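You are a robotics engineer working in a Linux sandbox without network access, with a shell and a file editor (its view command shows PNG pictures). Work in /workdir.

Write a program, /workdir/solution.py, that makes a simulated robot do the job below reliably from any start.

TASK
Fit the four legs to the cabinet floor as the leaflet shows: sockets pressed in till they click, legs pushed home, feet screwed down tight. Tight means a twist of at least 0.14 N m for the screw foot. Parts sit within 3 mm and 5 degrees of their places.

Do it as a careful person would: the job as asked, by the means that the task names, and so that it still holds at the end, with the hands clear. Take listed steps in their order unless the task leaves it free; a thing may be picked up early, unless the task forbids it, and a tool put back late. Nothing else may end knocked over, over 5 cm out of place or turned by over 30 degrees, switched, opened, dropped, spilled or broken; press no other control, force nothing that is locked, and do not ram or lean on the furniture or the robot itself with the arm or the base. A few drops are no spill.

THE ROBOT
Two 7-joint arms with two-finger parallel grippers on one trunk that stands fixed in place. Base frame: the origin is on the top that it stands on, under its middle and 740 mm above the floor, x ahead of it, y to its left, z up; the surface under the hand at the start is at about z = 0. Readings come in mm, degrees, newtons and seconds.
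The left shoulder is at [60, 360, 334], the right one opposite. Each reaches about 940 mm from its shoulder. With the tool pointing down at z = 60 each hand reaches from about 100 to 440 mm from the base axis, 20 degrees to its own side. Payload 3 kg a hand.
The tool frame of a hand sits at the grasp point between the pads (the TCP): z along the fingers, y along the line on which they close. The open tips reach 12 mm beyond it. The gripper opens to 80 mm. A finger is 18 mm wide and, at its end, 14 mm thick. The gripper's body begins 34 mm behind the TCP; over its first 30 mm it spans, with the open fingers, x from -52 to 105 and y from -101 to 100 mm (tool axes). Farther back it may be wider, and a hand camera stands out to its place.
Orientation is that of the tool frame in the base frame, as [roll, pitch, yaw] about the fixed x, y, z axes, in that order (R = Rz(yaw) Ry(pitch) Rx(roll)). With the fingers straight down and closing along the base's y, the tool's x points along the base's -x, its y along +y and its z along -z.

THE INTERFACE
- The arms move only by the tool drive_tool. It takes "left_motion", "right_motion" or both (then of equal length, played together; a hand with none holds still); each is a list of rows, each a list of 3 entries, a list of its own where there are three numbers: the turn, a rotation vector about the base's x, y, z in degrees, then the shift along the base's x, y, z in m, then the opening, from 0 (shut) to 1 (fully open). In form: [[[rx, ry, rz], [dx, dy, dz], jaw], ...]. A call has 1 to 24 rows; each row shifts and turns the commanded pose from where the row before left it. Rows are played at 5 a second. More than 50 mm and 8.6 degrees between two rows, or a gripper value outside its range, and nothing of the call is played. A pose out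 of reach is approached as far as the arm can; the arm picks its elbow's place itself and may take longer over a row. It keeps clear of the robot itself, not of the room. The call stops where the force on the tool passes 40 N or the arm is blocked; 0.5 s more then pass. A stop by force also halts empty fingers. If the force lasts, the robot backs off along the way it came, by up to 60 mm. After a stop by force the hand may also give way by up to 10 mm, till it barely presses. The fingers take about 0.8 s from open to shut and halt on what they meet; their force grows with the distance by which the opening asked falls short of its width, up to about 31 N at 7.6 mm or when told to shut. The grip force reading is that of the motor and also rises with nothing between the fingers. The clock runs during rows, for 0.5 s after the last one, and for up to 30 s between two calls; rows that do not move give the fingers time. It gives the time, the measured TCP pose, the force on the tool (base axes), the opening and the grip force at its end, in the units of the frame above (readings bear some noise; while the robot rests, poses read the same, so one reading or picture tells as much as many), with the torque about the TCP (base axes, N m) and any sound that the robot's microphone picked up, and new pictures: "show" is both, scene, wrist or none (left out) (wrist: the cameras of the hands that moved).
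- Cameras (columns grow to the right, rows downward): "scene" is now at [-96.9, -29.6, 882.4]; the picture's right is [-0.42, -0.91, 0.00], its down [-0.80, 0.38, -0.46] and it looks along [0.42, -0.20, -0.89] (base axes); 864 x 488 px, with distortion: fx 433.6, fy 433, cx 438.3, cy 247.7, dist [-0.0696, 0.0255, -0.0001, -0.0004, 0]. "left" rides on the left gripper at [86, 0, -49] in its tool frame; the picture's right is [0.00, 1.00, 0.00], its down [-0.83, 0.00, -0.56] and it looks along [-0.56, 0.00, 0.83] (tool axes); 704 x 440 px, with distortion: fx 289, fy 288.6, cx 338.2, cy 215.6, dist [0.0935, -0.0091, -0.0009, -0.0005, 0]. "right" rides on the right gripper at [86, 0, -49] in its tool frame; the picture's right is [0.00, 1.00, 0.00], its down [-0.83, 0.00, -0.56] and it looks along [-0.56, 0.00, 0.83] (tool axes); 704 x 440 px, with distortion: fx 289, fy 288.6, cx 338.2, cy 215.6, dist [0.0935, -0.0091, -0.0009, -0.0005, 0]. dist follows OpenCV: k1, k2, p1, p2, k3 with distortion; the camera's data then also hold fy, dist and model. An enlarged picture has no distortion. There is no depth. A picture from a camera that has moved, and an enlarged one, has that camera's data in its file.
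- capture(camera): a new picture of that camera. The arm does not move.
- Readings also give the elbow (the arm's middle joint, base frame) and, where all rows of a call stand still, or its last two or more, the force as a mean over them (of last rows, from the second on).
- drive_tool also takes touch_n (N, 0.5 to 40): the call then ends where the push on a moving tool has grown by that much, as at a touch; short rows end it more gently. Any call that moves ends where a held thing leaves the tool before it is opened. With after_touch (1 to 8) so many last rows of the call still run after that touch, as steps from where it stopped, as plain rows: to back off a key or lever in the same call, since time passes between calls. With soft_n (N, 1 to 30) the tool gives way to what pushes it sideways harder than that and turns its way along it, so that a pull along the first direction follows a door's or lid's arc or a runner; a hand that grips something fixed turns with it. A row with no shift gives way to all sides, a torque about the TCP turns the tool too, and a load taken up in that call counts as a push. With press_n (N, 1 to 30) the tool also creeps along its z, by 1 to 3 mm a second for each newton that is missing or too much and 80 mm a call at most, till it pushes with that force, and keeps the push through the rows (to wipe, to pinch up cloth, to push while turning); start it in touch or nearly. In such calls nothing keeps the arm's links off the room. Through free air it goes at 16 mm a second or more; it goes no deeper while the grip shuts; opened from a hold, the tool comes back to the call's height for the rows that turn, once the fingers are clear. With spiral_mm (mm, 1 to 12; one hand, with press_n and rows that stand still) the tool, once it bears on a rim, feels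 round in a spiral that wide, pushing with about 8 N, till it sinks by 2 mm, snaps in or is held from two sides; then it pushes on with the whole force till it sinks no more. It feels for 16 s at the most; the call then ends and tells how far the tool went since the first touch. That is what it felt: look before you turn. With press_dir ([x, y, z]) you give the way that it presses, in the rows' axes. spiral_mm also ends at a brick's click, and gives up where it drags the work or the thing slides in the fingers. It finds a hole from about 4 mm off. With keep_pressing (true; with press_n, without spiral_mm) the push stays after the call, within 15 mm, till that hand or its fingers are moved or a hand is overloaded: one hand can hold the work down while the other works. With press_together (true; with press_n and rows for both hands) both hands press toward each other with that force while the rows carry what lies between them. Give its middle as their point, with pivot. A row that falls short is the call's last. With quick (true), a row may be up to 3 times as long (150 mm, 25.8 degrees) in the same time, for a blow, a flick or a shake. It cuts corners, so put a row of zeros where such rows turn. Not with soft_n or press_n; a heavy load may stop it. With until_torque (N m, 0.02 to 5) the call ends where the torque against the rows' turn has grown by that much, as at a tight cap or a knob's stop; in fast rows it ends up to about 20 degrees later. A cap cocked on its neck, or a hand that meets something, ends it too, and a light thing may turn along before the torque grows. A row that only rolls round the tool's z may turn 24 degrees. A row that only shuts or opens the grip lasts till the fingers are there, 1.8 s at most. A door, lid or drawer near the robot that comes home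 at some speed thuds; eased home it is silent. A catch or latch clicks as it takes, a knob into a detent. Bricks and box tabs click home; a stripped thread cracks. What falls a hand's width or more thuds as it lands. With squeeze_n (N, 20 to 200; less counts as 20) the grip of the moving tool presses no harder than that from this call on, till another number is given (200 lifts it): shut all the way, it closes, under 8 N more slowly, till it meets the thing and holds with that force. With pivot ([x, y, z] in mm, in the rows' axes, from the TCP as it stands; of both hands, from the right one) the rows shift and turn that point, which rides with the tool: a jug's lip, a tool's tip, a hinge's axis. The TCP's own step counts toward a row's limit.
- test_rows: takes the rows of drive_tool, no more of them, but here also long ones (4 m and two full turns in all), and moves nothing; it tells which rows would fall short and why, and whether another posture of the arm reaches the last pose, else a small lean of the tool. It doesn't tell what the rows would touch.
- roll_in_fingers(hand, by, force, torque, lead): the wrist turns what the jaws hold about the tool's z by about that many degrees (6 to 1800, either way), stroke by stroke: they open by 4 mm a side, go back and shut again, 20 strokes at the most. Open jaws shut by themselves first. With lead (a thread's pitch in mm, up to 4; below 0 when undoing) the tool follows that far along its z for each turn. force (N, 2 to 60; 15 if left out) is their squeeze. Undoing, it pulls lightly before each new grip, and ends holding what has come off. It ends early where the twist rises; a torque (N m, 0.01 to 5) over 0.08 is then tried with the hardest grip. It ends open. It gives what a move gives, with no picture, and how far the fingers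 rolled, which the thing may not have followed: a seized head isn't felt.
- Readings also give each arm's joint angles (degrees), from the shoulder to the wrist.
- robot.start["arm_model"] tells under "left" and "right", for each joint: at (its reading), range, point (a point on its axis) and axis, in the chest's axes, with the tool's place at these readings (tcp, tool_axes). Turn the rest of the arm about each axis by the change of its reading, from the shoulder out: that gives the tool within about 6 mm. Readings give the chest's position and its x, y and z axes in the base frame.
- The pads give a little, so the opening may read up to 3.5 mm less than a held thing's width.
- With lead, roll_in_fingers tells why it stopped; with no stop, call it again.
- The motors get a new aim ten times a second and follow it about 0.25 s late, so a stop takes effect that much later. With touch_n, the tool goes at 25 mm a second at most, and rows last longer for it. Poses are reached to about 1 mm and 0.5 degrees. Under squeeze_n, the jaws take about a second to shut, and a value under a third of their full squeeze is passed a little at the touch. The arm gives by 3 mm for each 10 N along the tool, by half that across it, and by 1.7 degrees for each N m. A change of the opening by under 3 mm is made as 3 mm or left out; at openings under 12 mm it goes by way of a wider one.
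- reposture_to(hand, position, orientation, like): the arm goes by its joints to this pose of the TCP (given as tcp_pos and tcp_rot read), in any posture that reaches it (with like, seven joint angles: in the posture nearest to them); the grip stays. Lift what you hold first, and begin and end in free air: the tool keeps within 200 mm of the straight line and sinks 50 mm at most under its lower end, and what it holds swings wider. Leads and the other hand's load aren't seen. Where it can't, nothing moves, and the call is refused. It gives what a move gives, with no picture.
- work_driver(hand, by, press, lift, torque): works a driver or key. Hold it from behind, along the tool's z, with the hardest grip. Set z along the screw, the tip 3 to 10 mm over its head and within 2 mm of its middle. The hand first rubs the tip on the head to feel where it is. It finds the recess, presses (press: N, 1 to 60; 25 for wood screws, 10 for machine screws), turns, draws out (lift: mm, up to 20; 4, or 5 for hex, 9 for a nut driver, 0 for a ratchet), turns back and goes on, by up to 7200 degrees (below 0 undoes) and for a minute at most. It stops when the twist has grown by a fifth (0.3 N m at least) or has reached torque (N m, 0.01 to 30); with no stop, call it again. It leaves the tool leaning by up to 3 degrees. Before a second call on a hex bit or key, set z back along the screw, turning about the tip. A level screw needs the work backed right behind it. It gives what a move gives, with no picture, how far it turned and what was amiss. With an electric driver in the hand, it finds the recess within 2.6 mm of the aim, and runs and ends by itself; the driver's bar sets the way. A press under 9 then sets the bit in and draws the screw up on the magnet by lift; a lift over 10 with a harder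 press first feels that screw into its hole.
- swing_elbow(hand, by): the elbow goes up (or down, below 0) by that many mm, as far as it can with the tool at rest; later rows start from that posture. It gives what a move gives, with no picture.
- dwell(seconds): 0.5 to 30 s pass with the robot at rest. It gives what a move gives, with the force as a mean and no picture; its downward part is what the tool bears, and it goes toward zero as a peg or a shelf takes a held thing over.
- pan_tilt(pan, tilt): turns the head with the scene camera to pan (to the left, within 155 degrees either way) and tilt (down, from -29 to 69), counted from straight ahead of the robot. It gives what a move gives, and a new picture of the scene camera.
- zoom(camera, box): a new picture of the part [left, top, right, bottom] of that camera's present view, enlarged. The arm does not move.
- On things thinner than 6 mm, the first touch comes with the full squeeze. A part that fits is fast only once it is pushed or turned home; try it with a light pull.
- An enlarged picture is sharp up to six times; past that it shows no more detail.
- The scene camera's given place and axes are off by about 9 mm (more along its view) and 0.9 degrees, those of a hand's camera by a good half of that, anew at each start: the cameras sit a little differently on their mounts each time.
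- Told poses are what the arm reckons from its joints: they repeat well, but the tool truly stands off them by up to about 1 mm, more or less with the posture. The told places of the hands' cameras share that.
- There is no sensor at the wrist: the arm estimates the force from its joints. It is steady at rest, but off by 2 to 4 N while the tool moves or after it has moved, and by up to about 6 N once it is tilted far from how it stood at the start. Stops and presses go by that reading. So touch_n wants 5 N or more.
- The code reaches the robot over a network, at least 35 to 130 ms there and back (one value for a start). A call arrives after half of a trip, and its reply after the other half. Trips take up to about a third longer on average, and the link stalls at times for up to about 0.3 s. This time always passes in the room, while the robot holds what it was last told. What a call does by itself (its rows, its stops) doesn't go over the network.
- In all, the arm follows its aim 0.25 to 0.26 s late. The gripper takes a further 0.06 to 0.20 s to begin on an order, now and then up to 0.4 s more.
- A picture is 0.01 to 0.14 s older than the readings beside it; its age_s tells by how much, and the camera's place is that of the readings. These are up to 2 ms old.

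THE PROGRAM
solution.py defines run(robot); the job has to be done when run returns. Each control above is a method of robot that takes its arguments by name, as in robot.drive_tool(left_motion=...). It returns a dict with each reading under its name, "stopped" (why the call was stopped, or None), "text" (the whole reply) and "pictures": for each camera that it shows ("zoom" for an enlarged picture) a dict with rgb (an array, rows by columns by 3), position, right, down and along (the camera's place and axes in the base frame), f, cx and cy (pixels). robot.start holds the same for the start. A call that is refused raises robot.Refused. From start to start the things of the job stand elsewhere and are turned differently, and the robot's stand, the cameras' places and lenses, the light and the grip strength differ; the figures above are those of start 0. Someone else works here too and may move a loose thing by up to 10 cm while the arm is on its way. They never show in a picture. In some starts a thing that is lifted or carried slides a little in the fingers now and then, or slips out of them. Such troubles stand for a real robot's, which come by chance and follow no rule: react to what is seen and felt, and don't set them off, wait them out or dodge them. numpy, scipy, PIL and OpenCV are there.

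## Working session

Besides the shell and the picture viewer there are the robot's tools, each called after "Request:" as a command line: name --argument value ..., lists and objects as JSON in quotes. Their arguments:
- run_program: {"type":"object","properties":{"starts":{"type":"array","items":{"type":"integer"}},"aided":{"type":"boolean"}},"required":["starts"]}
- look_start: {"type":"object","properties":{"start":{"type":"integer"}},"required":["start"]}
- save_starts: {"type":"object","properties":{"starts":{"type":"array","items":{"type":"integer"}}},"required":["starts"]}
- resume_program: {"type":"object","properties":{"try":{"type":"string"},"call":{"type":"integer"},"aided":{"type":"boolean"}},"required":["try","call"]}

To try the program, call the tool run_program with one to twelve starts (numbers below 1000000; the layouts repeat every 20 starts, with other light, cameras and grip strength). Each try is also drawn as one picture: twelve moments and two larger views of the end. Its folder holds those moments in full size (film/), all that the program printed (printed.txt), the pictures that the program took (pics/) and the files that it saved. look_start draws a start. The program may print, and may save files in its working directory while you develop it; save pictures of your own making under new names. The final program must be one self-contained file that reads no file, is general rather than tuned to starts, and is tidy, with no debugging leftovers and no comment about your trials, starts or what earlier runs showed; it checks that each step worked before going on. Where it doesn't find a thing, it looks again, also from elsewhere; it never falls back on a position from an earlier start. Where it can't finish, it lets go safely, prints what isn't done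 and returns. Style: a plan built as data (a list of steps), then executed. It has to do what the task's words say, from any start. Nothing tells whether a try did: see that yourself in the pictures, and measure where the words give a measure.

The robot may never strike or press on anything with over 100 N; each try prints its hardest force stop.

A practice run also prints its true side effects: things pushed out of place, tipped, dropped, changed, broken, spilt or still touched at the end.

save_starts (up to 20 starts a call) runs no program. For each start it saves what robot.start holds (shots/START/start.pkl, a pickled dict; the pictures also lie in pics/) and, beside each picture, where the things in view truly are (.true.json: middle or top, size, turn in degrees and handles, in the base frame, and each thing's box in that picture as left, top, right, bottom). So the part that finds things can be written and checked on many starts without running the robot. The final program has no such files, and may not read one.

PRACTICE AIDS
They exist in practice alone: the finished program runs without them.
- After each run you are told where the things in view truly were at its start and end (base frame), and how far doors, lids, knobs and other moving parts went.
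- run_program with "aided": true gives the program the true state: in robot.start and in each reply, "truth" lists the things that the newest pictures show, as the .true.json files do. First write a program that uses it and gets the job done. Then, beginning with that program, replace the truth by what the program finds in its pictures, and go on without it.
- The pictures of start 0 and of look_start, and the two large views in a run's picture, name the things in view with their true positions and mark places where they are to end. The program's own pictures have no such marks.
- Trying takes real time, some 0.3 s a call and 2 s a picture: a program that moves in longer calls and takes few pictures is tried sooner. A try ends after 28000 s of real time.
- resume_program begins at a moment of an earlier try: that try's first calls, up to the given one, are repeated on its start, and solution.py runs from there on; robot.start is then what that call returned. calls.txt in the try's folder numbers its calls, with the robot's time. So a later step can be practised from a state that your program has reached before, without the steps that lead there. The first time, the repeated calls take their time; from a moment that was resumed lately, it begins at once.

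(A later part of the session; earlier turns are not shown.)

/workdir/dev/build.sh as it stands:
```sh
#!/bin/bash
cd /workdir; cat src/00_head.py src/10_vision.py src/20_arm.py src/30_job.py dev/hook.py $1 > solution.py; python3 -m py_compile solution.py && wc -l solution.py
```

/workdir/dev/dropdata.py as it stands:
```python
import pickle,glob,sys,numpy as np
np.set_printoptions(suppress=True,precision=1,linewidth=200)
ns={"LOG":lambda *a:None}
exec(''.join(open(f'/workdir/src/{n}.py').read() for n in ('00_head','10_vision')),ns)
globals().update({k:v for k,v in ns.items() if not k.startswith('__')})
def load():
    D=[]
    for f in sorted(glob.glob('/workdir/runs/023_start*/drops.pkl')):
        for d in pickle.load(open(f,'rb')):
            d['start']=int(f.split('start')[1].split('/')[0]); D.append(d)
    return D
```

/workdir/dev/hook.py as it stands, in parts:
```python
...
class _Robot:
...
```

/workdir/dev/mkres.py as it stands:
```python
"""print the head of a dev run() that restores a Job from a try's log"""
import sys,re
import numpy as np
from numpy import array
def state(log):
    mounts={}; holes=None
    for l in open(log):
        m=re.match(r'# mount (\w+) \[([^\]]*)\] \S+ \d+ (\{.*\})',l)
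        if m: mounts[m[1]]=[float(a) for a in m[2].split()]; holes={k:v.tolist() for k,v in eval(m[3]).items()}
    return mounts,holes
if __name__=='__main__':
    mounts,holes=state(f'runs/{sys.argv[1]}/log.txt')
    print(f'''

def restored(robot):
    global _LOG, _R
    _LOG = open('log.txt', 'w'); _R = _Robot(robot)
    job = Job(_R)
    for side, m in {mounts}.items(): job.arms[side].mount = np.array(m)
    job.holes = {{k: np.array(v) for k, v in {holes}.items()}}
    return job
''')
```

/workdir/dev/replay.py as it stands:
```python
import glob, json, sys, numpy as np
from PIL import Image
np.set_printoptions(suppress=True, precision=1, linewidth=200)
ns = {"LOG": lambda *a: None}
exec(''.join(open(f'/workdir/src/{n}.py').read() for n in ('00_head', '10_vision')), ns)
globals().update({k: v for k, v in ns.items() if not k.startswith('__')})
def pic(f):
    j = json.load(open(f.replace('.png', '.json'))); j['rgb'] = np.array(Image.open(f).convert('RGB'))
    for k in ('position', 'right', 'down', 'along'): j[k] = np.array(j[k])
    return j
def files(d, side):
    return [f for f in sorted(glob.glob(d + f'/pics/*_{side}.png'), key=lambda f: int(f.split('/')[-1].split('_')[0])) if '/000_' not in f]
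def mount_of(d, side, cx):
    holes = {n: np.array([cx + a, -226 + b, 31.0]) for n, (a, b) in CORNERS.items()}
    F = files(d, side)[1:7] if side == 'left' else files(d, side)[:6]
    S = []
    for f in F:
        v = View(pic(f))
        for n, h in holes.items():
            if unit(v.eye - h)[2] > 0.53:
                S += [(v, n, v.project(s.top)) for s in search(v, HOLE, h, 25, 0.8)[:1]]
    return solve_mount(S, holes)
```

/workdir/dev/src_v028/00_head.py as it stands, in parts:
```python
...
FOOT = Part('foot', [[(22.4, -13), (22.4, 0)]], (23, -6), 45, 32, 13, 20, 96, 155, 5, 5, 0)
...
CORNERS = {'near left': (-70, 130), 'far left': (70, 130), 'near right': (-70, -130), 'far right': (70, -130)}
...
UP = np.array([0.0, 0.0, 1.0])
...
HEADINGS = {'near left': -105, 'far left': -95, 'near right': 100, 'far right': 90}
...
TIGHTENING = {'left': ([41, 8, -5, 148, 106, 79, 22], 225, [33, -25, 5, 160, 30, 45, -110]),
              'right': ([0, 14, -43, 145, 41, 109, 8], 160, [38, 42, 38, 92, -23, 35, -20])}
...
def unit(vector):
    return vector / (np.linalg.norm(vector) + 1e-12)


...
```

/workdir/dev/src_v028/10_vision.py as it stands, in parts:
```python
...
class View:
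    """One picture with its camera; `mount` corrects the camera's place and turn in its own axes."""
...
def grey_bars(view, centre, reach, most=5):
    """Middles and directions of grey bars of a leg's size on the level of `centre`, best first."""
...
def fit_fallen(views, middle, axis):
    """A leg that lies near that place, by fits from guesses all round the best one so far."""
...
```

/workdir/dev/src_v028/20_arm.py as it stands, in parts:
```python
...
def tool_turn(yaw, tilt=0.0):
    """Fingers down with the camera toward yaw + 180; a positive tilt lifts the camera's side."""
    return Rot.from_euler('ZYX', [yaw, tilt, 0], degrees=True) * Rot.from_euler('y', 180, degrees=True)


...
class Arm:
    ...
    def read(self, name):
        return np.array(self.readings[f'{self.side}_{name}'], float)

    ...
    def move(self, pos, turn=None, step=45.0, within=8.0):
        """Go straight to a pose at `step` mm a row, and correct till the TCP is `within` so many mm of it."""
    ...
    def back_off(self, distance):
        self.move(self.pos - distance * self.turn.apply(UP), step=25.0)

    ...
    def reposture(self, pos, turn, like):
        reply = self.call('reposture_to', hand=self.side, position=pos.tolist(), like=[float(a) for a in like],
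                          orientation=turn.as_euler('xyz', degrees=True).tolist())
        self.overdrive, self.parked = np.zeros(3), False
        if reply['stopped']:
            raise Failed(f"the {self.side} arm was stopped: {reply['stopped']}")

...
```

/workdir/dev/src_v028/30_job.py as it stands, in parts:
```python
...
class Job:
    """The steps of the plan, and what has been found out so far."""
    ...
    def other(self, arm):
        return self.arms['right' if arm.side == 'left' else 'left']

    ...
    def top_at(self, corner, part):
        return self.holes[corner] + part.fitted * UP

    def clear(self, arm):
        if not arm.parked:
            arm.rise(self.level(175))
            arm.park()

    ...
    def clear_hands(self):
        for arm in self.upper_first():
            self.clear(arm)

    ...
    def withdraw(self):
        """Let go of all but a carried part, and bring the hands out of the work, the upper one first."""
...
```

Request:
run_program --starts '[71,64,69]' --aided true

```text
start 71: the program ran to its end; ended at 406 s after 209 calls; force stops 4, the hardest at 40 N; side effects: none; picture: runs/029_start71/film.png
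truly, at the start (base frame, mm): cabinet leg middle [426.0, 124.0, 62.0], turned -90.0 degrees; cabinet leg middle [426.0, 29.0, 62.0], turned -90.0 degrees; cabinet leg middle [426.0, -481.0, 62.0], turned -90.0 degrees; cabinet leg middle [426.0, -576.0, 62.0], turned -90.0 degrees; leg socket middle [216.0, 124.0, 44.0], turned -90.0 degrees; screw foot middle [321.0, 124.0, 35.0], turned -90.0 degrees; leg socket middle [216.0, 29.0, 44.0], turned -90.0 degrees; screw foot middle [321.0, 29.0, 35.0], turned -90.0 degrees; leg socket middle [216.0, -481.0, 44.0], turned -90.0 degrees; screw foot middle [321.0, -481.0, 35.0], turned -90.0 degrees; leg socket middle [216.0, -576.0, 44.0], turned -90.0 degrees; screw foot middle [321.0, -576.0, 35.0], turned -90.0 degrees; carton leaflet middle [626.0, -55.0, 133.0], turned 90.0 degrees; legs leaflet middle [594.0, -502.0, 133.0], turned -88.0 degrees; cabinet floor middle [321.0, -226.0, 22.0], turned -90.0 degrees; legs kit board middle [321.0, -226.0, 18.0], turned -90.0 degrees
truly, at the end (base frame, mm): cabinet leg middle [430.0, 125.0, 62.0], turned -91.0 degrees; cabinet leg middle [428.0, 57.0, 50.0], turned -90.0 degrees; cabinet leg middle [427.0, -481.0, 62.0], turned -83.0 degrees; cabinet leg middle [425.0, -575.0, 62.0], turned -58.0 degrees; leg socket middle [219.0, 125.0, 44.0], turned -90.0 degrees; screw foot middle [324.0, 125.0, 35.0], turned -90.0 degrees; leg socket middle [218.0, 30.0, 44.0], turned -90.0 degrees; screw foot middle [326.0, 33.0, 35.0], turned 179.0 degrees; leg socket middle [216.0, -477.0, 44.0], turned -90.0 degrees; screw foot middle [322.0, -480.0, 35.0], turned -90.0 degrees; leg socket middle [216.0, -575.0, 44.0], turned -90.0 degrees; screw foot middle [321.0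, -575.0, 35.0], turned -90.0 degrees; legs leaflet middle [594.0, -502.0, 133.0], turned -88.0 degrees
truly, parts that move: parts carton back top flap turns from 90 (shut) to 0 (open) degrees: 0 at the start, 0 to 0 on the way, 0 at the end
middle [ 320.1 -226.1   31.6]
[-9, -6, 0] far left holder in the left arm was stopped: stopped in row 6 (left hand): the arm was blocked (hand on something outsi
[-9, -6, 0] near right screwer in the left arm refuses a move: it found no way there; nothing moved
[-9, -6, 0] far right holder in the right arm was stopped: stopped in row 6 (right hand): the arm was blocked (hand on something out
[-9, -6, 0] near right inspect the left arm does not reach [ 239. -353.  219.]
[-9, 6, 0] far left holder in the left arm was stopped: stopped in row 6 (left hand): the force on the tool passed its limit at 40
[-9, 6, 0] far right holder in the right arm was stopped: stopped in row 6 (right hand): the arm was blocked (hand on something out
[-9, 6, 0] near right inspect the left arm does not reach [ 239. -341.  219.]
[9, 6, 0] far left holder in the left arm was stopped: stopped in row 5 (left hand): the force on the tool passed its limit at 40
[9, 6, 0] far right holder in the right arm was stopped: stopped in row 5 (right hand): the force on the tool passed its limit at 
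[9, -6, 0] far left holder in the left arm was stopped: stopped in row 6 (left hand): the arm was blocked (hand on something outsi
[9, -6, 0] far right holder in the right arm was stopped: stopped in row 5 (right hand): the force on the tool passed its limit at

start 64: the program ran to its end; ended at 431 s after 208 calls; force stops 7, the hardest at 54 N; side effects: none; picture: runs/029_start64/film.png
truly, at the start (base frame, mm): cabinet leg middle [476.0, 124.0, 62.0], turned -90.0 degrees; cabinet leg middle [476.0, 29.0, 62.0], turned -90.0 degrees; cabinet leg middle [476.0, -481.0, 62.0], turned -90.0 degrees; cabinet leg middle [476.0, -576.0, 62.0], turned -90.0 degrees; leg socket middle [266.0, 124.0, 44.0], turned -90.0 degrees; screw foot middle [371.0, 124.0, 35.0], turned -90.0 degrees; leg socket middle [266.0, 29.0, 44.0], turned -90.0 degrees; screw foot middle [371.0, 29.0, 35.0], turned -90.0 degrees; leg socket middle [266.0, -481.0, 44.0], turned -90.0 degrees; screw foot middle [371.0, -481.0, 35.0], turned -90.0 degrees; leg socket middle [266.0, -576.0, 44.0], turned -90.0 degrees; screw foot middle [371.0, -576.0, 35.0], turned -90.0 degrees; carton leaflet middle [676.0, -55.0, 133.0], turned 90.0 degrees; legs leaflet middle [657.0, -557.0, 133.0], turned -88.0 degrees; cabinet floor middle [371.0, -226.0, 22.0], turned -90.0 degrees; legs kit board middle [371.0, -226.0, 18.0], turned -90.0 degrees
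truly, at the end (base frame, mm): cabinet leg middle [477.0, 124.0, 62.0], turned -93.0 degrees; cabinet leg middle [477.0, 57.0, 50.0], turned -90.0 degrees; cabinet leg middle [477.0, -479.0, 62.0], turned -90.0 degrees; cabinet leg middle [504.0, -585.0, 50.0], turned -114.0 degrees; leg socket middle [266.0, 124.0, 44.0], turned -90.0 degrees; screw foot middle [371.0, 124.0, 35.0], turned -90.0 degrees; leg socket middle [266.0, 29.0, 44.0], turned -90.0 degrees; screw foot middle [373.0, 32.0, 35.0], turned -173.0 degrees; leg socket middle [265.0, -480.0, 44.0], turned -90.0 degrees; screw foot middle [373.0, -482.0, 35.0], turned -89.0 degrees; leg socket middle [266.0, -576.0, 44.0], turned -90.0 degrees; screw foot middle [371.0, -576.0, 35.0], turned -90.0 degrees
truly, parts that move: parts carton back top flap turns from 90 (shut) to 0 (open) degrees: 0 at the start, 0 to 0 on the way, 0 at the end
middle [ 371.1 -225.8   30.9]
[-9, -6, 0] far left holder in the left arm was stopped: stopped in row 6 (left hand): the arm was blocked (hand on something outsi
[-9, -6, 0] far right holder in the right arm was stopped: stopped in row 2 (right hand): the force on the tool passed its limit at 
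[-9, 6, 0] far left holder in the left arm was stopped: stopped in row 6 (left hand): the force on the tool passed its limit at 40
[-9, 6, 0] far right holder in the right arm was stopped: stopped in row 2 (right hand): the force on the tool passed its limit at 
[9, 6, 0] far left holder in the left arm was stopped: stopped in row 5 (left hand): the force on the tool passed its limit at 40
[9, 6, 0] far right holder in the right arm was stopped: stopped in row 5 (right hand): the force on the tool passed its limit at 
[9, -6, 0] far left holder in the left arm was stopped: stopped in row 5 (left hand): the force on the tool passed its limit at 40
[9, -6, 0] far right holder in the right arm was stopped: stopped in row 5 (right hand): the force on the tool passed its limit at

start 69: the program ran to its end; ended at 408 s after 209 calls; force stops 5, the hardest at 106 N; side effects: none; picture: runs/029_start69/film.png
truly, at the start (base frame, mm): cabinet leg middle [426.0, 124.0, 62.0], turned -90.0 degrees; cabinet leg middle [426.0, 29.0, 62.0], turned -90.0 degrees; cabinet leg middle [426.0, -481.0, 62.0], turned -90.0 degrees; cabinet leg middle [426.0, -576.0, 62.0], turned -90.0 degrees; leg socket middle [216.0, 124.0, 44.0], turned -90.0 degrees; screw foot middle [321.0, 124.0, 35.0], turned -90.0 degrees; leg socket middle [216.0, 29.0, 44.0], turned -90.0 degrees; screw foot middle [321.0, 29.0, 35.0], turned -90.0 degrees; leg socket middle [216.0, -481.0, 44.0], turned -90.0 degrees; screw foot middle [321.0, -481.0, 35.0], turned -90.0 degrees; leg socket middle [216.0, -576.0, 44.0], turned -90.0 degrees; screw foot middle [321.0, -576.0, 35.0], turned -90.0 degrees; carton leaflet middle [626.0, -55.0, 133.0], turned 90.0 degrees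; legs leaflet middle [596.0, -549.0, 133.0], turned -88.0 degrees; cabinet floor middle [321.0, -226.0, 22.0], turned -90.0 degrees; legs kit board middle [321.0, -226.0, 18.0], turned -90.0 degrees
truly, at the end (base frame, mm): cabinet leg middle [701.0, 327.0, 14.0], turned 25.0 degrees; cabinet leg middle [442.0, 101.0, 50.0], turned -107.0 degrees; cabinet leg middle [431.0, -508.0, 50.0], turned -90.0 degrees; cabinet leg middle [427.0, -577.0, 62.0], turned -68.0 degrees; leg socket middle [219.0, 126.0, 44.0], turned -90.0 degrees; screw foot middle [324.0, 125.0, 35.0], turned -90.0 degrees; leg socket middle [219.0, 31.0, 44.0], turned -90.0 degrees; screw foot middle [326.0, 33.0, 35.0], turned 178.0 degrees; leg socket middle [216.0, -477.0, 44.0], turned -90.0 degrees; screw foot middle [322.0, -480.0, 35.0], turned -90.0 degrees; leg socket middle [217.0, -574.0, 44.0], turned -90.0 degrees; screw foot middle [322.0, -575.0, 35.0], turned -90.0 degrees; legs leaflet middle [596.0, -549.0, 133.0], turned -88.0 degrees
truly, parts that move: parts carton back top flap turns from 90 (shut) to 0 (open) degrees: 0 at the start, 0 to 0 on the way, 0 at the end
middle [ 320.8 -225.4   31.5]
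[-9, -6, 0] far left holder in the left arm was stopped: stopped in row 6 (left hand): the arm was blocked (hand on something outsi
[-9, -6, 0] near right screwer in the left arm refuses a move: it found no way there; nothing moved
[-9, -6, 0] far right holder in the right arm was stopped: stopped in row 6 (right hand): the arm was blocked (hand on something out
[-9, -6, 0] near right inspect the left arm does not reach [ 239. -352.  219.]
[-9, 6, 0] far left holder in the left arm was stopped: stopped in row 2 (left hand): the force on the tool passed its limit at 43
[-9, 6, 0] far right holder in the right arm was stopped: stopped in row 6 (right hand): the arm was blocked (hand on something out
[9, 6, 0] far left holder in the left arm was stopped: stopped in row 5 (left hand): the force on the tool passed its limit at 50
[9, 6, 0] far right holder in the right arm was stopped: stopped in row 5 (right hand): the force on the tool passed its limit at 
[9, -6, 0] far left holder in the left arm was stopped: stopped in row 3 (left hand): the force on the tool passed its limit at 40
[9, -6, 0] far right holder in the right arm was stopped: stopped in row 6 (right hand): the force on the tool passed its limit at
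```

```bash
cd /workdir && grep -n "near right\|STEP" runs/027_start52/log.txt | tail -12; grep -n "reposture_to" runs/028_start71/calls.txt | sed -n '40,75p' | tr '\n' ';'; python3 dev/mkres.py 027_start52 | cut -c1-250; awk 'NR>=712 && NR<=735' runs/027_start52/log.txt | cut -c1-190
```

```text
536:# STEP screw down the near right foot
539:# height foot near right [ 0.2 -0.3 12.1] 0.75
572:# height foot near right [ 0.2 -0.5  0.5] 0.89
573:# STEP tighten the near left foot
633:# STEP tighten the far left foot
717:# STEP tighten the near right foot
788:# STEP tighten the far right foot
846:# STEP check the near left leg
851:# STEP check the near right leg
855:# height foot near right [-0.6  0.9  1. ] 0.96
856:# STEP check the far left leg
862:# STEP check the far right leg
586:586 932.5 s reposture_to;588:588 937.2 s reposture_to;589:589 940.0 s reposture_to;593:593 944.7 s reposture_to;594:594 947.1 s reposture_to;597:597 950.2 s reposture_to;600:600 953.9 s reposture_to;

def restored(robot):
    global _LOG, _R
    _LOG = open('log.txt', 'w'); _R = _Robot(robot)
    job = Job(_R)
    for side, m in {'left': [1.7, -1.3, 1.7, -0.1, 0.7, -0.5], 'right': [0.3, -3.0, 2.5, 0.3, -0.2, -0.1]}.items(): job.arms[side].mount = np.array(m)
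    job.holes = {k: np.array(v) for k, v in {'near left': [250.7, -95.6, 30.9], 'far left': [390.7, -95.6, 30.9], 'near right': [250.6, -355.5, 30.9], 'far right': [390.7, -355.5, 30.9]}.items()}
    return job

527 drive L 1  t 851.7 [390.3, -96.1, 87.3] [179.3, -84.2, -94.4] F [1.0, 2.8, 1.1] Tz 0.2 w 47.9 q [ 40  35  -2 132 121  78  12]
528 drive L 4  t 853.0 [395.2, -42.2, 93.4] [179.4, -84.2, -94.5] F [0.8, 0.7, -1.9] Tz 0.15 w 47.9 q [ 36  32  -4 137 116  81  11]
529 repos R 0  t 857.4 [279.3, -640.1, 380.2] [179.8, -0.1, 135.0] F [2.0, -1.4, 0.5] Tz 0.21 w 61.2 q [ 22 -69 -51 141 -46  96  38]
530 drive L 5  t 858.9 [394.9, -41.4, 205.9] [179.1, -84.1, -94.3] F [-1.0, 2.1, 0.0] Tz 0.19 w 47.9 q [ 36  12  -3 144 113  74  22]
531 repos L 0  t 862.3 [350.6, 380.4, 360.1] [-179.9, -0.1, -179.9] F [0.5, 1.9, -0.5] Tz -0.03 w 47.9 q [ -4 -50   0 157   0  73  -4]
# STEP tighten the near right foot
532 repos R 0  t 865.1 [261.8, -420.9, 237.7] [178.5, -83.9, 101.6] F [5.8, -5.7, 0.9] Tz 0.35 w 61.2 q [ -9   1 -41 152  32 108  13]
533 drive R 6  t 866.8 [259.3, -411.0, 102.3] [178.7, -84.0, 101.3] F [5.6, -4.7, 0.7] Tz 0.45 w 48.3 q [-12  31 -31 146  42  99  -7]
534 capture right leg [252.0, -357.0, 75.0] y124.0 t0; socket [252.0, -357.0, 39.0] y-161.0 t0; foot [252.0, -357.0, 111.0] y152.0 t0;
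# sight foot [ 250.3 -356.6  126.9] [ 251.7 -357.   126.9] 0.75
535 drive R 3  t 868.3 [257.1, -386.3, 88.9] [-177.0, -84.2, 97.1] F [6.5, -6.6, 0.9] Tz 0.52 w 48.3 q [-10  32 -29 148  45  97  -8]
536 drive R 2  t 869.2 [257.1, -386.3, 87.9] [178.9, -83.9, 101.1] F [5.7, -5.4, 0.7] Tz 0.45 w 48.3 q [-10  32 -29 148  45  96  -9]
537 drive R 4  t 870.6 [251.5, -358.2, 87.7] [179.0, -83.9, 101.0] F [5.4, -5.8, 1.5] Tz 0.29 w 48.3 q [ -9  30 -27 152  48  94  -9]
538 drive R 1  t 872.3 [251.5, -358.1, 87.7] [179.0, -83.9, 101.0] F [5.6, -5.6, 1.6] Tz 0.3 w 26.9 q [ -9  30 -27 152  48  94  -9]
539 repos L 0  t 875.4 [256.5, -323.2, 220.5] [179.8, 20.1, 80.0] F [1.2, 2.0, 0.6] Tz 0.01 w 47.9 q [ 34  36  44 102 -25  34 -13]
540 capture left socket [252.0, -357.0, 39.0] y-161.0 t0; leg [251.0, -357.0, 75.0] y124.0 t0; foot [251.0, -357.0, 111.0] y152.0 t0;
# sight foot [ 250.3 -356.6  126.9] [ 250.  -357.6  126.9] 0.79
541 drive L 3  t 876.9 [251.7, -346.5, 156.6] [-179.8, 19.8, 80.0] F [-0.5, 0.5, -1.4] Tz -0.01 w 60.9 q [ 40  45  38  97 -29  31 -11]
542 drive L 4  t 878.2 [249.6, -358.3, 127.5] [-179.8, 19.8, 80.0] F [0.6, 2.3, -1.0] Tz -0.01 w 60.9 q [ 43  49  36  93 -30  30 -11]
543 drive L 1  t 879.7 [250.1, -358.3, 127.6] [-180.0, 19.9, 79.9] F [0.8, 2.8, -1.1] Tz 0.01 w 44.4 q [ 43  49  36  93 -31  30 -10]
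544 drive L 1  t 880.5 [250.3, -358.3, 127.6] [-180.0, 19.9, 78.8] F [0.1, 2.0, -1.0] Tz 0.15 w 44.4 q [ 43  49  36  93 -31  30 -12]
# twist 0.15
545 drive L 1  t 881.2 [250.3, -358.4, 127.7] [-180.0, 19.9, 77.3] F [0.0, 2.1, 0.0] Tz 0.13 w 44.4 q [ 42  50  37  93 -30  31 -14]
# twist 0.15
```

```bash
cd /workdir && cat > dev/e12.py <<'EOF'


def run(robot):
    """dev: margins of the joint-space moves, on a finished job"""
    global _LOG, _R
    _LOG = open('log.txt', 'w'); _R = _Robot(robot)
    job = Job(_R)
    true = {n: np.array([319 + a, -227 + b, 31.0]) for n, (a, b) in CORNERS.items()}
    job.holes = true
    for corner, shifts in (('near right', ([-2, -2, 0], [-4, -3, 0], [-6, 0, 0], [0, -6, 0], [-7, -6, 0])),
                           ('near left', ([-7, -6, 0], [-7, 6, 0], [7, 6, 0])),
                           ('far left', ([-7, -6, 0], [-7, 6, 0], [7, 6, 0], [7, -6, 0])),
                           ('far right', ([-7, -6, 0], [-7, 6, 0], [7, 6, 0], [7, -6, 0]))):
      for shift in shifts:
        job.holes = {k: v + shift for k, v in true.items()}
        side = corner.split()[1]
        holder = job.arms[side]; screwer = job.other(holder)
        stage = 'clear'; out = []
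        try:
            job.clear_hands()
            turn = tool_turn(HEADINGS[corner] + 180, 84)
            ahead = unit(turn.apply(UP) * [1, 1, 0]); waist = job.holes[corner] + 57 * UP
            stage = 'holder in'
            holder.reposture(waist - 65 * ahead + 150 * UP, turn, TIGHTENING[side][0])
            holder.jaw = 0.8
            holder.move(waist - 55 * ahead + 15 * UP, turn, step=30.0)
            holder.move(waist - 30 * ahead, turn, step=15.0, within=1.0)
            holder.move(waist - ahead, turn, step=15.0)
            _, offset, like = TIGHTENING[side]
            turn, top = tool_turn(HEADINGS[corner] + offset, -20), job.top_at(corner, FOOT)
            stage = 'screwer in'
            for name, extra in (('plain', np.zeros(3)), ('inward', 25 * unit(job.middle - job.holes[corner])), ('high', 40 * UP)):
                if name != 'plain' and corner != 'near right': continue
                try:
                    screwer.reposture(top - 100 * turn.apply(UP) + extra, turn, like)
                    screwer.jaw = 1.0
                    screwer.move(top - 100 * turn.apply(UP), turn)
                    screwer.move(top - 30 * turn.apply(UP), turn)
                    screwer.move(top + UP, turn, step=15.0)
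                    out.append(f'{name} ok {np.linalg.norm(screwer.pos - top - UP):.1f} q{screwer.read("joint angles").round().astype(int)}')
                    screwer.back_off(90); job.clear(screwer)
                except Failed as e:
                    out.append(f'{name} {str(e)[:60]}')
                    if not screwer.parked: job.clear(screwer)
            holder.back_off(55)
            stage = 'park'
            job.clear_hands()
        except Failed as e:
            out.append(stage + str(e)[:100]); job.withdraw()
        print(corner, shift, *out, sep=' | ')
    job.clear_hands()
EOF
bash dev/build.sh dev/e12.py
```

```text
1039 solution.py
```

Request:
resume_program --try "028_start71" --call 600 --aided true

```text
start 71: the program ran to its end; ended at 1424 s after 246 calls; force stops 0; side effects: none; picture: runs/030_start71/film.png
truly, at the start (base frame, mm): cabinet leg middle [426.0, 124.0, 62.0], turned -90.0 degrees; cabinet leg middle [426.0, 29.0, 62.0], turned -90.0 degrees; cabinet leg middle [426.0, -481.0, 62.0], turned -90.0 degrees; cabinet leg middle [426.0, -576.0, 62.0], turned -90.0 degrees; leg socket middle [216.0, 124.0, 44.0], turned -90.0 degrees; screw foot middle [321.0, 124.0, 35.0], turned -90.0 degrees; leg socket middle [216.0, 29.0, 44.0], turned -90.0 degrees; screw foot middle [321.0, 29.0, 35.0], turned -90.0 degrees; leg socket middle [216.0, -481.0, 44.0], turned -90.0 degrees; screw foot middle [321.0, -481.0, 35.0], turned -90.0 degrees; leg socket middle [216.0, -576.0, 44.0], turned -90.0 degrees; screw foot middle [321.0, -576.0, 35.0], turned -90.0 degrees; carton leaflet middle [626.0, -55.0, 133.0], turned 90.0 degrees; legs leaflet middle [594.0, -502.0, 133.0], turned -88.0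 degrees; cabinet floor middle [321.0, -226.0, 22.0], turned -90.0 degrees; legs kit board middle [321.0, -226.0, 18.0], turned -90.0 degrees
truly, at the end (base frame, mm): cabinet leg middle [249.0, -97.0, 75.0], turned 0.0 degrees; cabinet leg middle [249.0, -357.0, 75.0], turned 124.0 degrees; cabinet leg middle [389.0, -97.0, 75.0], turned 90.0 degrees; cabinet leg middle [389.0, -357.0, 75.0], turned 66.0 degrees; leg socket middle [249.0, -97.0, 39.0], turned -102.0 degrees; screw foot middle [249.0, -97.0, 111.0], turned 10.0 degrees; leg socket middle [249.0, -357.0, 39.0], turned -160.0 degrees; screw foot middle [249.0, -357.0, 111.0], turned 132.0 degrees; leg socket middle [389.0, -97.0, 39.0], turned 47.0 degrees; screw foot middle [389.0, -97.0, 111.0], turned 95.0 degrees; leg socket middle [389.0, -357.0, 39.0], turned -43.0 degrees; screw foot middle [389.0, -357.0, 111.0], turned 77.0 degrees; legs leaflet middle [594.0, -502.0, 133.0], turned -88.0 degrees
truly, parts that move: parts carton back top flap turns from 90 (shut) to 0 (open) degrees: 0 at the start, 0 to 0 on the way, 0 at the end
near right | [-2, -2, 0] | plain ok 0.6 q[ 44  49  36  94 -31  29 -10] | inward ok 0.8 q[ 41  50  39  93 -36  31  -7] | high the left arm refuses a move: it found no way there; nothing 
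near right | [-4, -3, 0] | plain ok 0.3 q[ 44  49  36  93 -31  30 -10] | inward ok 0.9 q[ 40  51  40  93 -38  32  -6] | high the left arm refuses a move: it found no way there; nothing 
near right | [-6, 0, 0] | plain ok 0.6 q[ 44  48  36  94 -31  30  -9] | inward ok 1.0 q[ 40  51  40  94 -38  31  -6] | high the left arm refuses a move: it found no way there; nothing 
near right | [0, -6, 0] | plain ok 0.2 q[ 44  49  35  92 -31  30 -10] | inward ok 0.7 q[ 41  51  39  92 -35  31  -8] | high ok 1.1 q[ 46  48  33  92 -27  30 -13]
near right | [-7, -6, 0] | plain the left arm refuses a move: it found no way there; nothing  | inward ok 0.7 q[ 42  51  38  93 -36  30  -7] | high the left arm refuses a move: it found no way there; nothing 
near left | [-7, -6, 0] | plain ok 0.6 q[  36  -14   20  170   61   26 -120]
near left | [-7, 6, 0] | plain ok 0.9 q[  42  -12   16  169   60   24 -118]
near left | [7, 6, 0] | plain ok 0.6 q[  40  -10   15  168   58   25 -119]
far left | [-7, -6, 0] | plain ok 0.7 q[  39    2   -4  151   37   34 -127]
far left | [-7, 6, 0] | plain ok 0.5 q[  41    3   -4  150   38   34 -126]
far left | [7, 6, 0] | plain ok 0.9 q[  39    5   -4  148   37   35 -126]
far left | [7, -6, 0] | plain ok 0.1 q[  40    4   -6  148   36   35 -128]
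far right | [-7, -6, 0] | plain ok 0.5 q[ 33  63  45  74 -33  44 -34]
far right | [-7, 6, 0] | plain ok 0.6 q[ 32  61  45  78 -33  43 -34]
far right | [7, 6, 0] | plain ok 0.8 q[ 31  62  46  75 -33  45 -35]
far right | [7, -6, 0] | plain ok 0.3 q[ 33  64  45  70 -33  47 -35]
```

```bash
cd /workdir && grep -h "short\|REFUSED" runs/027*/log.txt | grep -v test_rows | sed 's/.*\] *//' | cut -c1-110 | sed 's/[0-9.-]\+/N/g' | sort | uniq -c | sort -rn | head; echo; grep "short" runs/027*/log.txt | grep -v test_rows | cut -c10-100,190-330 | head -20; echo; grep -h "short" runs/029_start71/log.txt | cut -c1-330 | head -5
```

```text
      7 left hand out of reach, approached as far as the arm can: row N (row N: the arm would meet the robot's body; s
      7 left hand out of reach, approached as far as the arm can: row N (row N: the arm would meet the other arm; shor
      1 left hand out of reach, approached as far as the arm can: row N (row N: the arm would meet the robot's body;

start52/log.txt:433 drive L 13 {'press_n': 15} t 734.8 [250.2, -357.6, 126.2] [180.0, -0.5,nd out of reach, approached as far as the arm can: row 13 (row 13: the arm would meet the robot's body; short by 0.0 mm and 1.0 degrees)
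start52/log.txt:436 drive L 13 {'press_n': 15} t 742.3 [251.8, -357.5, 125.9] [-179.8, 0.2,of reach, approached as far as the arm can: row 6 (row 6: the arm would meet the robot's body; short by 0.0 mm and 11.0 degrees)
start52/log.txt:438 drive L 9  t 746.0 [249.1, -354.7, 156.6] [-180.0, -0.3, -137.8] F [-0.oached as far as the arm can: row 7 (row 7: the arm would meet the other arm; short by 0.0 mm and 18.0 degrees)
start54/log.txt:432 drive L 13 {'press_n': 15} t 760.3 [252.6, -356.7, 126.5] [179.7, -0.1,f reach, approached as far as the arm can: row 6 (row 6: the arm would meet the robot's body; short by 0.0 mm and 7.0 degrees)
start54/log.txt:434 drive L 9  t 764.2 [252.3, -354.6, 156.6] [180.0, -0.3, -136.2] F [-0.9oached as far as the arm can: row 7 (row 7: the arm would meet the other arm; short by 0.0 mm and 12.0 degrees)
start56/log.txt:434 drive L 13 {'press_n': 15} t 731.8 [252.0, -357.5, 126.0] [179.8, 0.2,  reach, approached as far as the arm can: row 6 (row 6: the arm would meet the robot's body; short by 0.0 mm and 4.0 degrees)
start56/log.txt:436 drive L 9  t 735.6 [250.8, -355.8, 158.2] [180.0, -0.1, -137.9] F [0.3,hed as far as the arm can: row 7 (row 7: the arm would meet the other arm; short by 0.0 mm and 10.0 degrees)
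start58/log.txt:434 drive L 13 {'press_n': 15} t 744.5 [252.0, -358.3, 125.5] [179.5, -0.2,of reach, approached as far as the arm can: row 6 (row 6: the arm would meet the robot's body; short by 0.0 mm and 11.0 degrees)
start58/log.txt:436 drive L 9  t 748.3 [251.5, -355.6, 158.1] [179.8, -0.3, -136.2] F [-1.3ached as far as the arm can: row 7 (row 7: the arm would meet the other arm; short by 0.0 mm and 15.0 degrees)
start59/log.txt:430 drive L 13 {'press_n': 15} t 738.6 [252.2, -358.0, 126.4] [179.9, -0.4, of reach, approached as far as the arm can: row 6 (row 6: the arm would meet the robot's body; short by 0.0 mm and 7.0 degrees)
start59/log.txt:432 drive L 9  t 742.0 [250.9, -356.2, 158.2] [179.8, -0.5, -136.8] F [1.0,ached as far as the arm can: row 7 (row 7: the arm would meet the other arm; short by 0.0 mm and 13.0 degrees)
start62/log.txt:433 drive L 13 {'press_n': 15} t 770.2 [251.1, -358.6, 126.8] [-180.0, -0.1 of reach, approached as far as the arm can: row 6 (row 6: the arm would meet the robot's body; short by 0.0 mm and 11.0 degrees)
start62/log.txt:435 drive L 9  t 774.0 [250.0, -356.2, 158.7] [179.8, -0.2, -139.0] F [1.9,ched as far as the arm can: row 7 (row 7: the arm would meet the other arm; short by 0.0 mm and 18.0 degrees)
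start63/log.txt:451 drive L 13 {'press_n': 15} t 780.9 [253.2, -357.1, 126.3] [179.3, 0.2, reach, approached as far as the arm can: row 6 (row 6: the arm would meet the robot's body; short by 0.0 mm and 4.0 degrees)
start63/log.txt:453 drive L 9  t 784.5 [251.5, -353.6, 158.7] [179.9, 0.1, -137.1] F [0.4, hed as far as the arm can: row 7 (row 7: the arm would meet the other arm; short by 0.0 mm and 10.0 degrees)

72 drive L 5  t 125.5 [244.3, -341.8, 218.5] [-179.7, 0.0, 104.9] F [0.5, 2.6, -0.7] Tz 0.12 w 64.0 q [74 38  2 80 -1 62  1] left hand out of reach, approached as far as the arm can: row 4 (row 4: the arm would meet the other arm; short by 12.0 mm and 1.0 degrees)
73 drive L 2  t 126.2 [244.5, -341.5, 218.8] [-179.6, 0.2, 104.9] F [0.5, 2.7, -0.4] Tz 0.12 w 64.0 q [73 38  2 80 -1 62  1] left hand out of reach, approached as far as the arm can: row 1 (row 1: the arm would meet the other arm; short by 12.0 mm and 1.0 degrees)
74 drive L 2  t 127.0 [244.5, -341.5, 218.8] [-179.6, 0.2, 104.9] F [0.5, 2.6, -0.5] Tz 0.12 w 64.0 q [73 38  2 80 -1 62  1] left hand out of reach, approached as far as the arm can: row 1 (row 1: the arm would meet the other arm; short by 13.0 mm and 1.0 degrees)
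116 drive L 5  t 214.7 [241.6, -332.8, 219.2] [-179.8, -0.2, 104.7] F [-1.3, 1.9, 0.0] Tz -0.01 w 64.0 q [72 36  4 83 -3 61  1] left hand out of reach, approached as far as the arm can: row 4 (row 4: the arm would meet the other arm; short by 8.0 mm and 0.0 degrees)
117 drive L 2  t 215.5 [241.7, -332.7, 219.3] [-179.7, 0.0, 104.7] F [-0.8, 1.7, -0.3] Tz -0.04 w 64.0 q [72 36  4 83 -3 61  1] left hand out of reach, approached as far as the arm can: row 1 (row 1: the arm would meet the other arm; short by 8.0 mm and 0.0 degrees)
```

```bash
cd /workdir && grep -n "def run_down" -A30 src/30_job.py; grep -n "def find_fallen" -A20 src/30_job.py; grep -n "def height_over_seat" -A18 src/30_job.py; grep -n "def tighten" -A34 src/30_job.py
```

```text
282:    def run_down(self, side, corner):
283-        """Spin a foot down its thread in long strokes, pressing so that the leg does not turn along."""
284-        arm = self.take_turn(side)
285-        thread = np.clip(self.height_over_seat(arm, FOOT, corner) + 1, 0, THREAD_LENGTH)
286-        seated = self.top_at(corner, FOOT) + (TIP_REACH - FOOT.grip) * UP
287-        yaw = arm.bearing(seated)
288-        start = yaw + STROKE / 2 - 48 * arm.sign
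289-        arm.jaw = (FOOT.width + 14) / 80
290-        arm.move(seated + (thread + 25) * UP, tool_turn(yaw))
291-        for _ in range(int(np.ceil(thread / THREAD_PITCH * 360 / STROKE + 0.3))):
292-            arm.jaw = (FOOT.width + 14) / 80
293-            pos = seated + thread * UP
294-            arm.drive([arm.row()] + arm.rows_to(pos, step=15.0) + arm.rows_round(start - yaw))
295-            if np.linalg.norm(arm.pos - pos) > 1.5:
296-                arm.move(pos)
297-            arm.jaw = 0.0
298-            arm.press(15, [arm.row()] * 2 + arm.rows_round(-STROKE))
299-            if not arm.grips(FOOT):
300-                raise Failed(f'the {corner} foot is not in the fingers')
301-            yaw = start - STROKE
302-            thread = max(0.0, thread - THREAD_PITCH * STROKE / 360)
303-        arm.set_jaws(FOOT.width + 14)
304-        arm.drive(arm.rows_to(seated + 35 * UP) + arm.rows_round(arm.bearing(seated) - yaw))
305-        if self.height_over_seat(arm, FOOT, corner) > 4.5:
306-            raise Failed(f'the {corner} foot has not gone down its thread')
307-
308-    def hold_leg(self, arm, corner):
309-        """Grip a fitted leg from the side, between its socket and its foot."""
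310-        turn = tool_turn(HEADINGS[corner] + 180, 84)
311-        ahead = unit(turn.apply(UP) * [1, 1, 0])
312-        top, waist = self.top_at(corner, FOOT), self.holes[corner] + 57 * UP
378:    def find_fallen(self, arm, spots, distance):
379-        """A leg that lies about level near one of these spots, and three pictures of it from that distance."""
380-        for spot in spots:
381-            overview = self.look_at(arm, spot, 310, tilt=20)
382-            for middle, axis in grey_bars(overview, spot + 17 * UP, 148):
383-                if fit_fallen([overview], middle, axis).share < 0.62:
384-                    continue
385-                with suppress(OutOfReach):
386-                    views = [self.look_at(arm, middle, distance, roll=roll) for roll in (-90, 0, 90)]
387-                    leg = fit_fallen(views, middle, axis)
388-                    LOG('fallen', middle, axis, leg.top, leg.axis * 100, leg.share)
389-                    if leg.share > 0.69 and abs(leg.axis[2]) < 0.35:
390-                        return leg, views
391-        raise Failed('no loose leg is in sight, standing or lying')
392-
393-    def pick_fallen(self, arm, points, turn):
394-        """Take a lying leg across its axis, at the first of these points where the fingers get down beside it."""
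395-        arm.jaw = (LEG.width + 14) / 80
396-        self.travel(arm, points[0] + 80 * UP, turn)
397-        for point in points:
398-            pos = point - 3 * turn.apply(UP)
147:    def height_over_seat(self, arm, part, corner):
148-        """Look at a fitted part: how far its top is over where it has to end."""
149-        top = self.top_at(corner, part)
150-        arm.rise(top[2] + 45)
151-        for distance, roll in ((170, 0), (200, 45 * arm.sign)):
152-            arm.move(*arm.viewpoint(top, distance, roll=roll))
153-            view = arm.look()
154-            guesses = [top + rise * UP for rise in (0, 6, 12)] + [seen.top for seen in search(view, part, top, 15)]
155-            seen = clearest(fit([view], part, guess, 3.0, freedom=3) for guess in guesses)
156-            LOG('height', part.name, corner, seen.top - top, seen.share)
157-            if seen.share > 0.65 and np.linalg.norm((seen.top - top)[:2]) < 8:
158-                self.holes[corner] = np.array([*seen.top[:2], self.holes[corner][2]])
159-                return seen.top[2] - top[2]
160-        self.uppermost[corner] = BENEATH[part.name]
161-        raise Failed(f'the {corner} {part.name} is not in its place')
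162-
163-    # ------------------------------------------------------------ fitting the parts
164-
165-    def pick(self, arm, part):
344:    def tighten(self, side, corner):
345-        """One hand holds the leg while the other twists the foot from above, till two twists running are firm."""
346-        holder = self.arms[side]
347-        screwer = self.other(holder)
348-        self.clear_hands()
349-        self.hold_leg(holder, corner)
350-        _, offset, like = TIGHTENING[side]
351-        turn, top = tool_turn(HEADINGS[corner] + offset, -20), self.top_at(corner, FOOT)
352-        pointing = turn.apply(UP)
353-        screwer.reposture(top - 100 * pointing, turn, like)
354-        seen = sight(screwer.look(), FOOT, top, least=0.5)
355-        pos = (top if seen is None else seen) + UP
356-        screwer.jaw = (FOOT.width + 16) / 80
357-        screwer.move(pos - 30 * pointing, turn)
358-        twists = [0.0]
359-        while min(twists[-2:]) < FIRM_TWIST:
360-            if len(twists) > 10:
361-                raise Failed(f'the {corner} foot does not get tight')
362-            screwer.move(pos, turn, step=15.0, within=1.2)
363-            twists.append(self.twist_foot(screwer, holder))
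364-        screwer.back_off(90)
365-        holder.set_jaws(LEG.width + 20)
366-        holder.back_off(55)
367-        self.clear_hands()
368-
369-    def inspect(self, side, corner):
370-        """Look at a finished leg once more: its foot has to stand straight over the hole, at the right height."""
371-        arm = self.take_turn(side)
372-        self.travel(arm, *arm.viewpoint(self.top_at(corner, FOOT), 170))
373-        if self.height_over_seat(arm, FOOT, corner) > 4.5:
374-            raise Failed(f'the {corner} leg stands too high')
375-
376-    # ------------------------------------------------------------ a leg that has fallen over
377-
378-    def find_fallen(self, arm, spots, distance):
```

```bash
cd /workdir/dev && python3 - <<'EOF' 2>&1 | cut -c1-200
from dropdata import *
import replay
D=load()
groups={}
for d in D:
    if d['tag'][0]=='close': groups.setdefault((d['start'],tuple(d['target']['centre'])),[]).append(d)
ov={(d['start'],d['side']):d for d in D if d['tag']==('survey',300,0)}
for (s,c),g in groups.items():
    o=ov[s,g[0]['side']]; v=View(o['picture'],o['mount']); mid=np.mean(list(o['holes'].values()),0)
    sg=1 if o['side']=='left' else -1
    bars=[b for b in grey_bars(v,mid+[0,sg*300,17],148) if np.linalg.norm((b[0]-c)[:2])<40]
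    if not bars: print(s,c,g[0]['target']['tilt'],'no bar'); continue
    m,ax=bars[0]; views=[View(d['picture'],d['mount']) for d in g]
    line=(m-v.eye)/(v.eye-m)[2]
    out=[]
    for depth in (0,22):
        f=fit_fallen(views,m+depth*line,ax); out.append(f'{f.share:.2f} err {np.linalg.norm(f.top-c):4.1f} az {f.axis[2]:5.2f}')
    print(s,np.array(c),g[0]['target']['tilt'],len(g),f'{fit_fallen([v],m,ax).share:.2f}',' | '.join(out))
d='/workdir/runs/028_start67'
m,h,s=replay.mount_of(d,'left',321)
V=lambda i: View(replay.pic(f'{d}/pics/{i}_left.png'),m)
v=V(210); mm,ax=grey_bars(v,np.array([321,74,48.]),148)[0]; line=(mm-v.eye)/(v.eye-mm)[2]
for depth in (0,11,22,33):
    f=fit_fallen([V(212),V(214),V(216)],mm+depth*line,ax); print(depth,f.top,f.axis*100,f.share)
EOF
```

```text
26 [474.  58.  50.] 89 3 0.96 0.85 err  0.6 az  0.00 | 0.45 err 47.4 az -0.01
26 [ 463. -543.   50.] 90 3 0.82 0.71 err  1.2 az  0.01 | 0.45 err 23.3 az  0.08
27 [444.  62.  50.] 90 3 0.76 0.80 err  0.6 az  0.02 | 0.51 err  2.2 az  0.08
27 [ 371. -478.   50.] 90 3 0.76 0.79 err  1.1 az  0.00 | 0.55 err  4.8 az  0.21
27 [ 410. -595.   50.] 89 3 0.88 0.80 err  1.2 az -0.03 | 0.33 err 47.9 az -0.26
28 [375. -20.  26.] 90 3 0.68 0.76 err  1.0 az -0.00 | 0.77 err  1.1 az -0.00
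28 [ 399. -590.   50.] 90 3 0.90 0.79 err  0.4 az -0.00 | 0.35 err 37.2 az  0.69
29 [393. 136.  50.] 90 3 0.84 0.83 err  0.5 az -0.01 | 0.52 err 12.2 az -0.06
29 [396.  17.  50.] 90 3 0.90 0.82 err  1.2 az -0.01 | 0.42 err 10.2 az -0.47
29 [ 417. -436.   47.] 105 3 0.94 0.81 err  0.5 az -0.27 | 0.38 err 40.7 az  0.08
29 [ 421. -549.   50.] 89 3 0.81 0.92 err  0.4 az  0.01 | 0.47 err 30.3 az  0.18
30 [457.  24.  50.] 90 3 0.94 0.81 err  1.2 az  0.00 | 0.81 err  1.3 az  0.00
30 [ 399. -494.   50.] 90 3 0.80 0.83 err  1.1 az -0.01 | 0.46 err 51.3 az  0.00
30 [ 447. -557.   50.] 89 3 0.80 0.83 err  1.2 az  0.03 | 0.44 err 53.0 az  0.05
31 [422.  94.  50.] 90 3 0.84 0.83 err  1.0 az -0.03 | 0.36 err 55.1 az  0.77
31 (503.0, 1.0, 14.0) 90 no bar
31 [ 404. -464.   50.] 90 3 0.94 0.79 err  0.9 az  0.01 | 0.35 err 30.1 az  0.00
31 [ 448. -591.   50.] 90 3 0.82 0.74 err  0.7 az  0.00 | 0.40 err 54.3 az  0.29
32 [412. 104.  50.] 89 3 0.80 0.84 err  1.1 az -0.03 | 0.84 err  1.2 az -0.04
32 [400.  40.  50.] 90 3 0.85 0.88 err  0.7 az  0.02 | 0.88 err  0.7 az  0.02
32 (480.0, -473.0, 42.0) 116 no bar
32 [ 411. -546.   50.] 89 3 0.81 0.77 err  0.9 az  0.02 | 0.42 err 21.5 az  0.06
33 [399.  12.  50.] 90 3 0.79 0.80 err  1.7 az -0.02 | 0.31 err 40.6 az -0.21
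33 (474.0, -485.0, 42.0) 140 no bar
33 (477.0, -564.0, 40.0) 129 no bar
34 (158.0, 411.0, 14.0) 90 no bar
34 [443.   9.  50.] 89 3 0.86 0.76 err  1.4 az -0.02 | 0.41 err 48.8 az  0.15
34 [ 402. -484.   50.] 90 3 0.82 0.81 err  1.0 az -0.01 | 0.79 err  1.0 az -0.01
35 [473. 136.  63.] 22 3 0.69 0.43 err 49.2 az -0.44 | 0.41 err 43.1 az -0.52
35 [469. -15.  48.] 106 3 0.82 0.77 err  1.8 az  0.28 | 0.38 err 33.7 az  0.41
0 [459.5 -25.   42.1] [ 90.7 -11.7 -40.4] 0.5174825174825175
11 [459.8 -28.2  35.9] [ 95.6  -5.6 -28.9] 0.5524475524475524
22 [459.2 -30.8  30.7] [ 99.1   2.5 -13.5] 0.6354166666666666
33 [461.4 -33.8  24.1] [99.2 12.1  4.4] 0.7013888888888888
```

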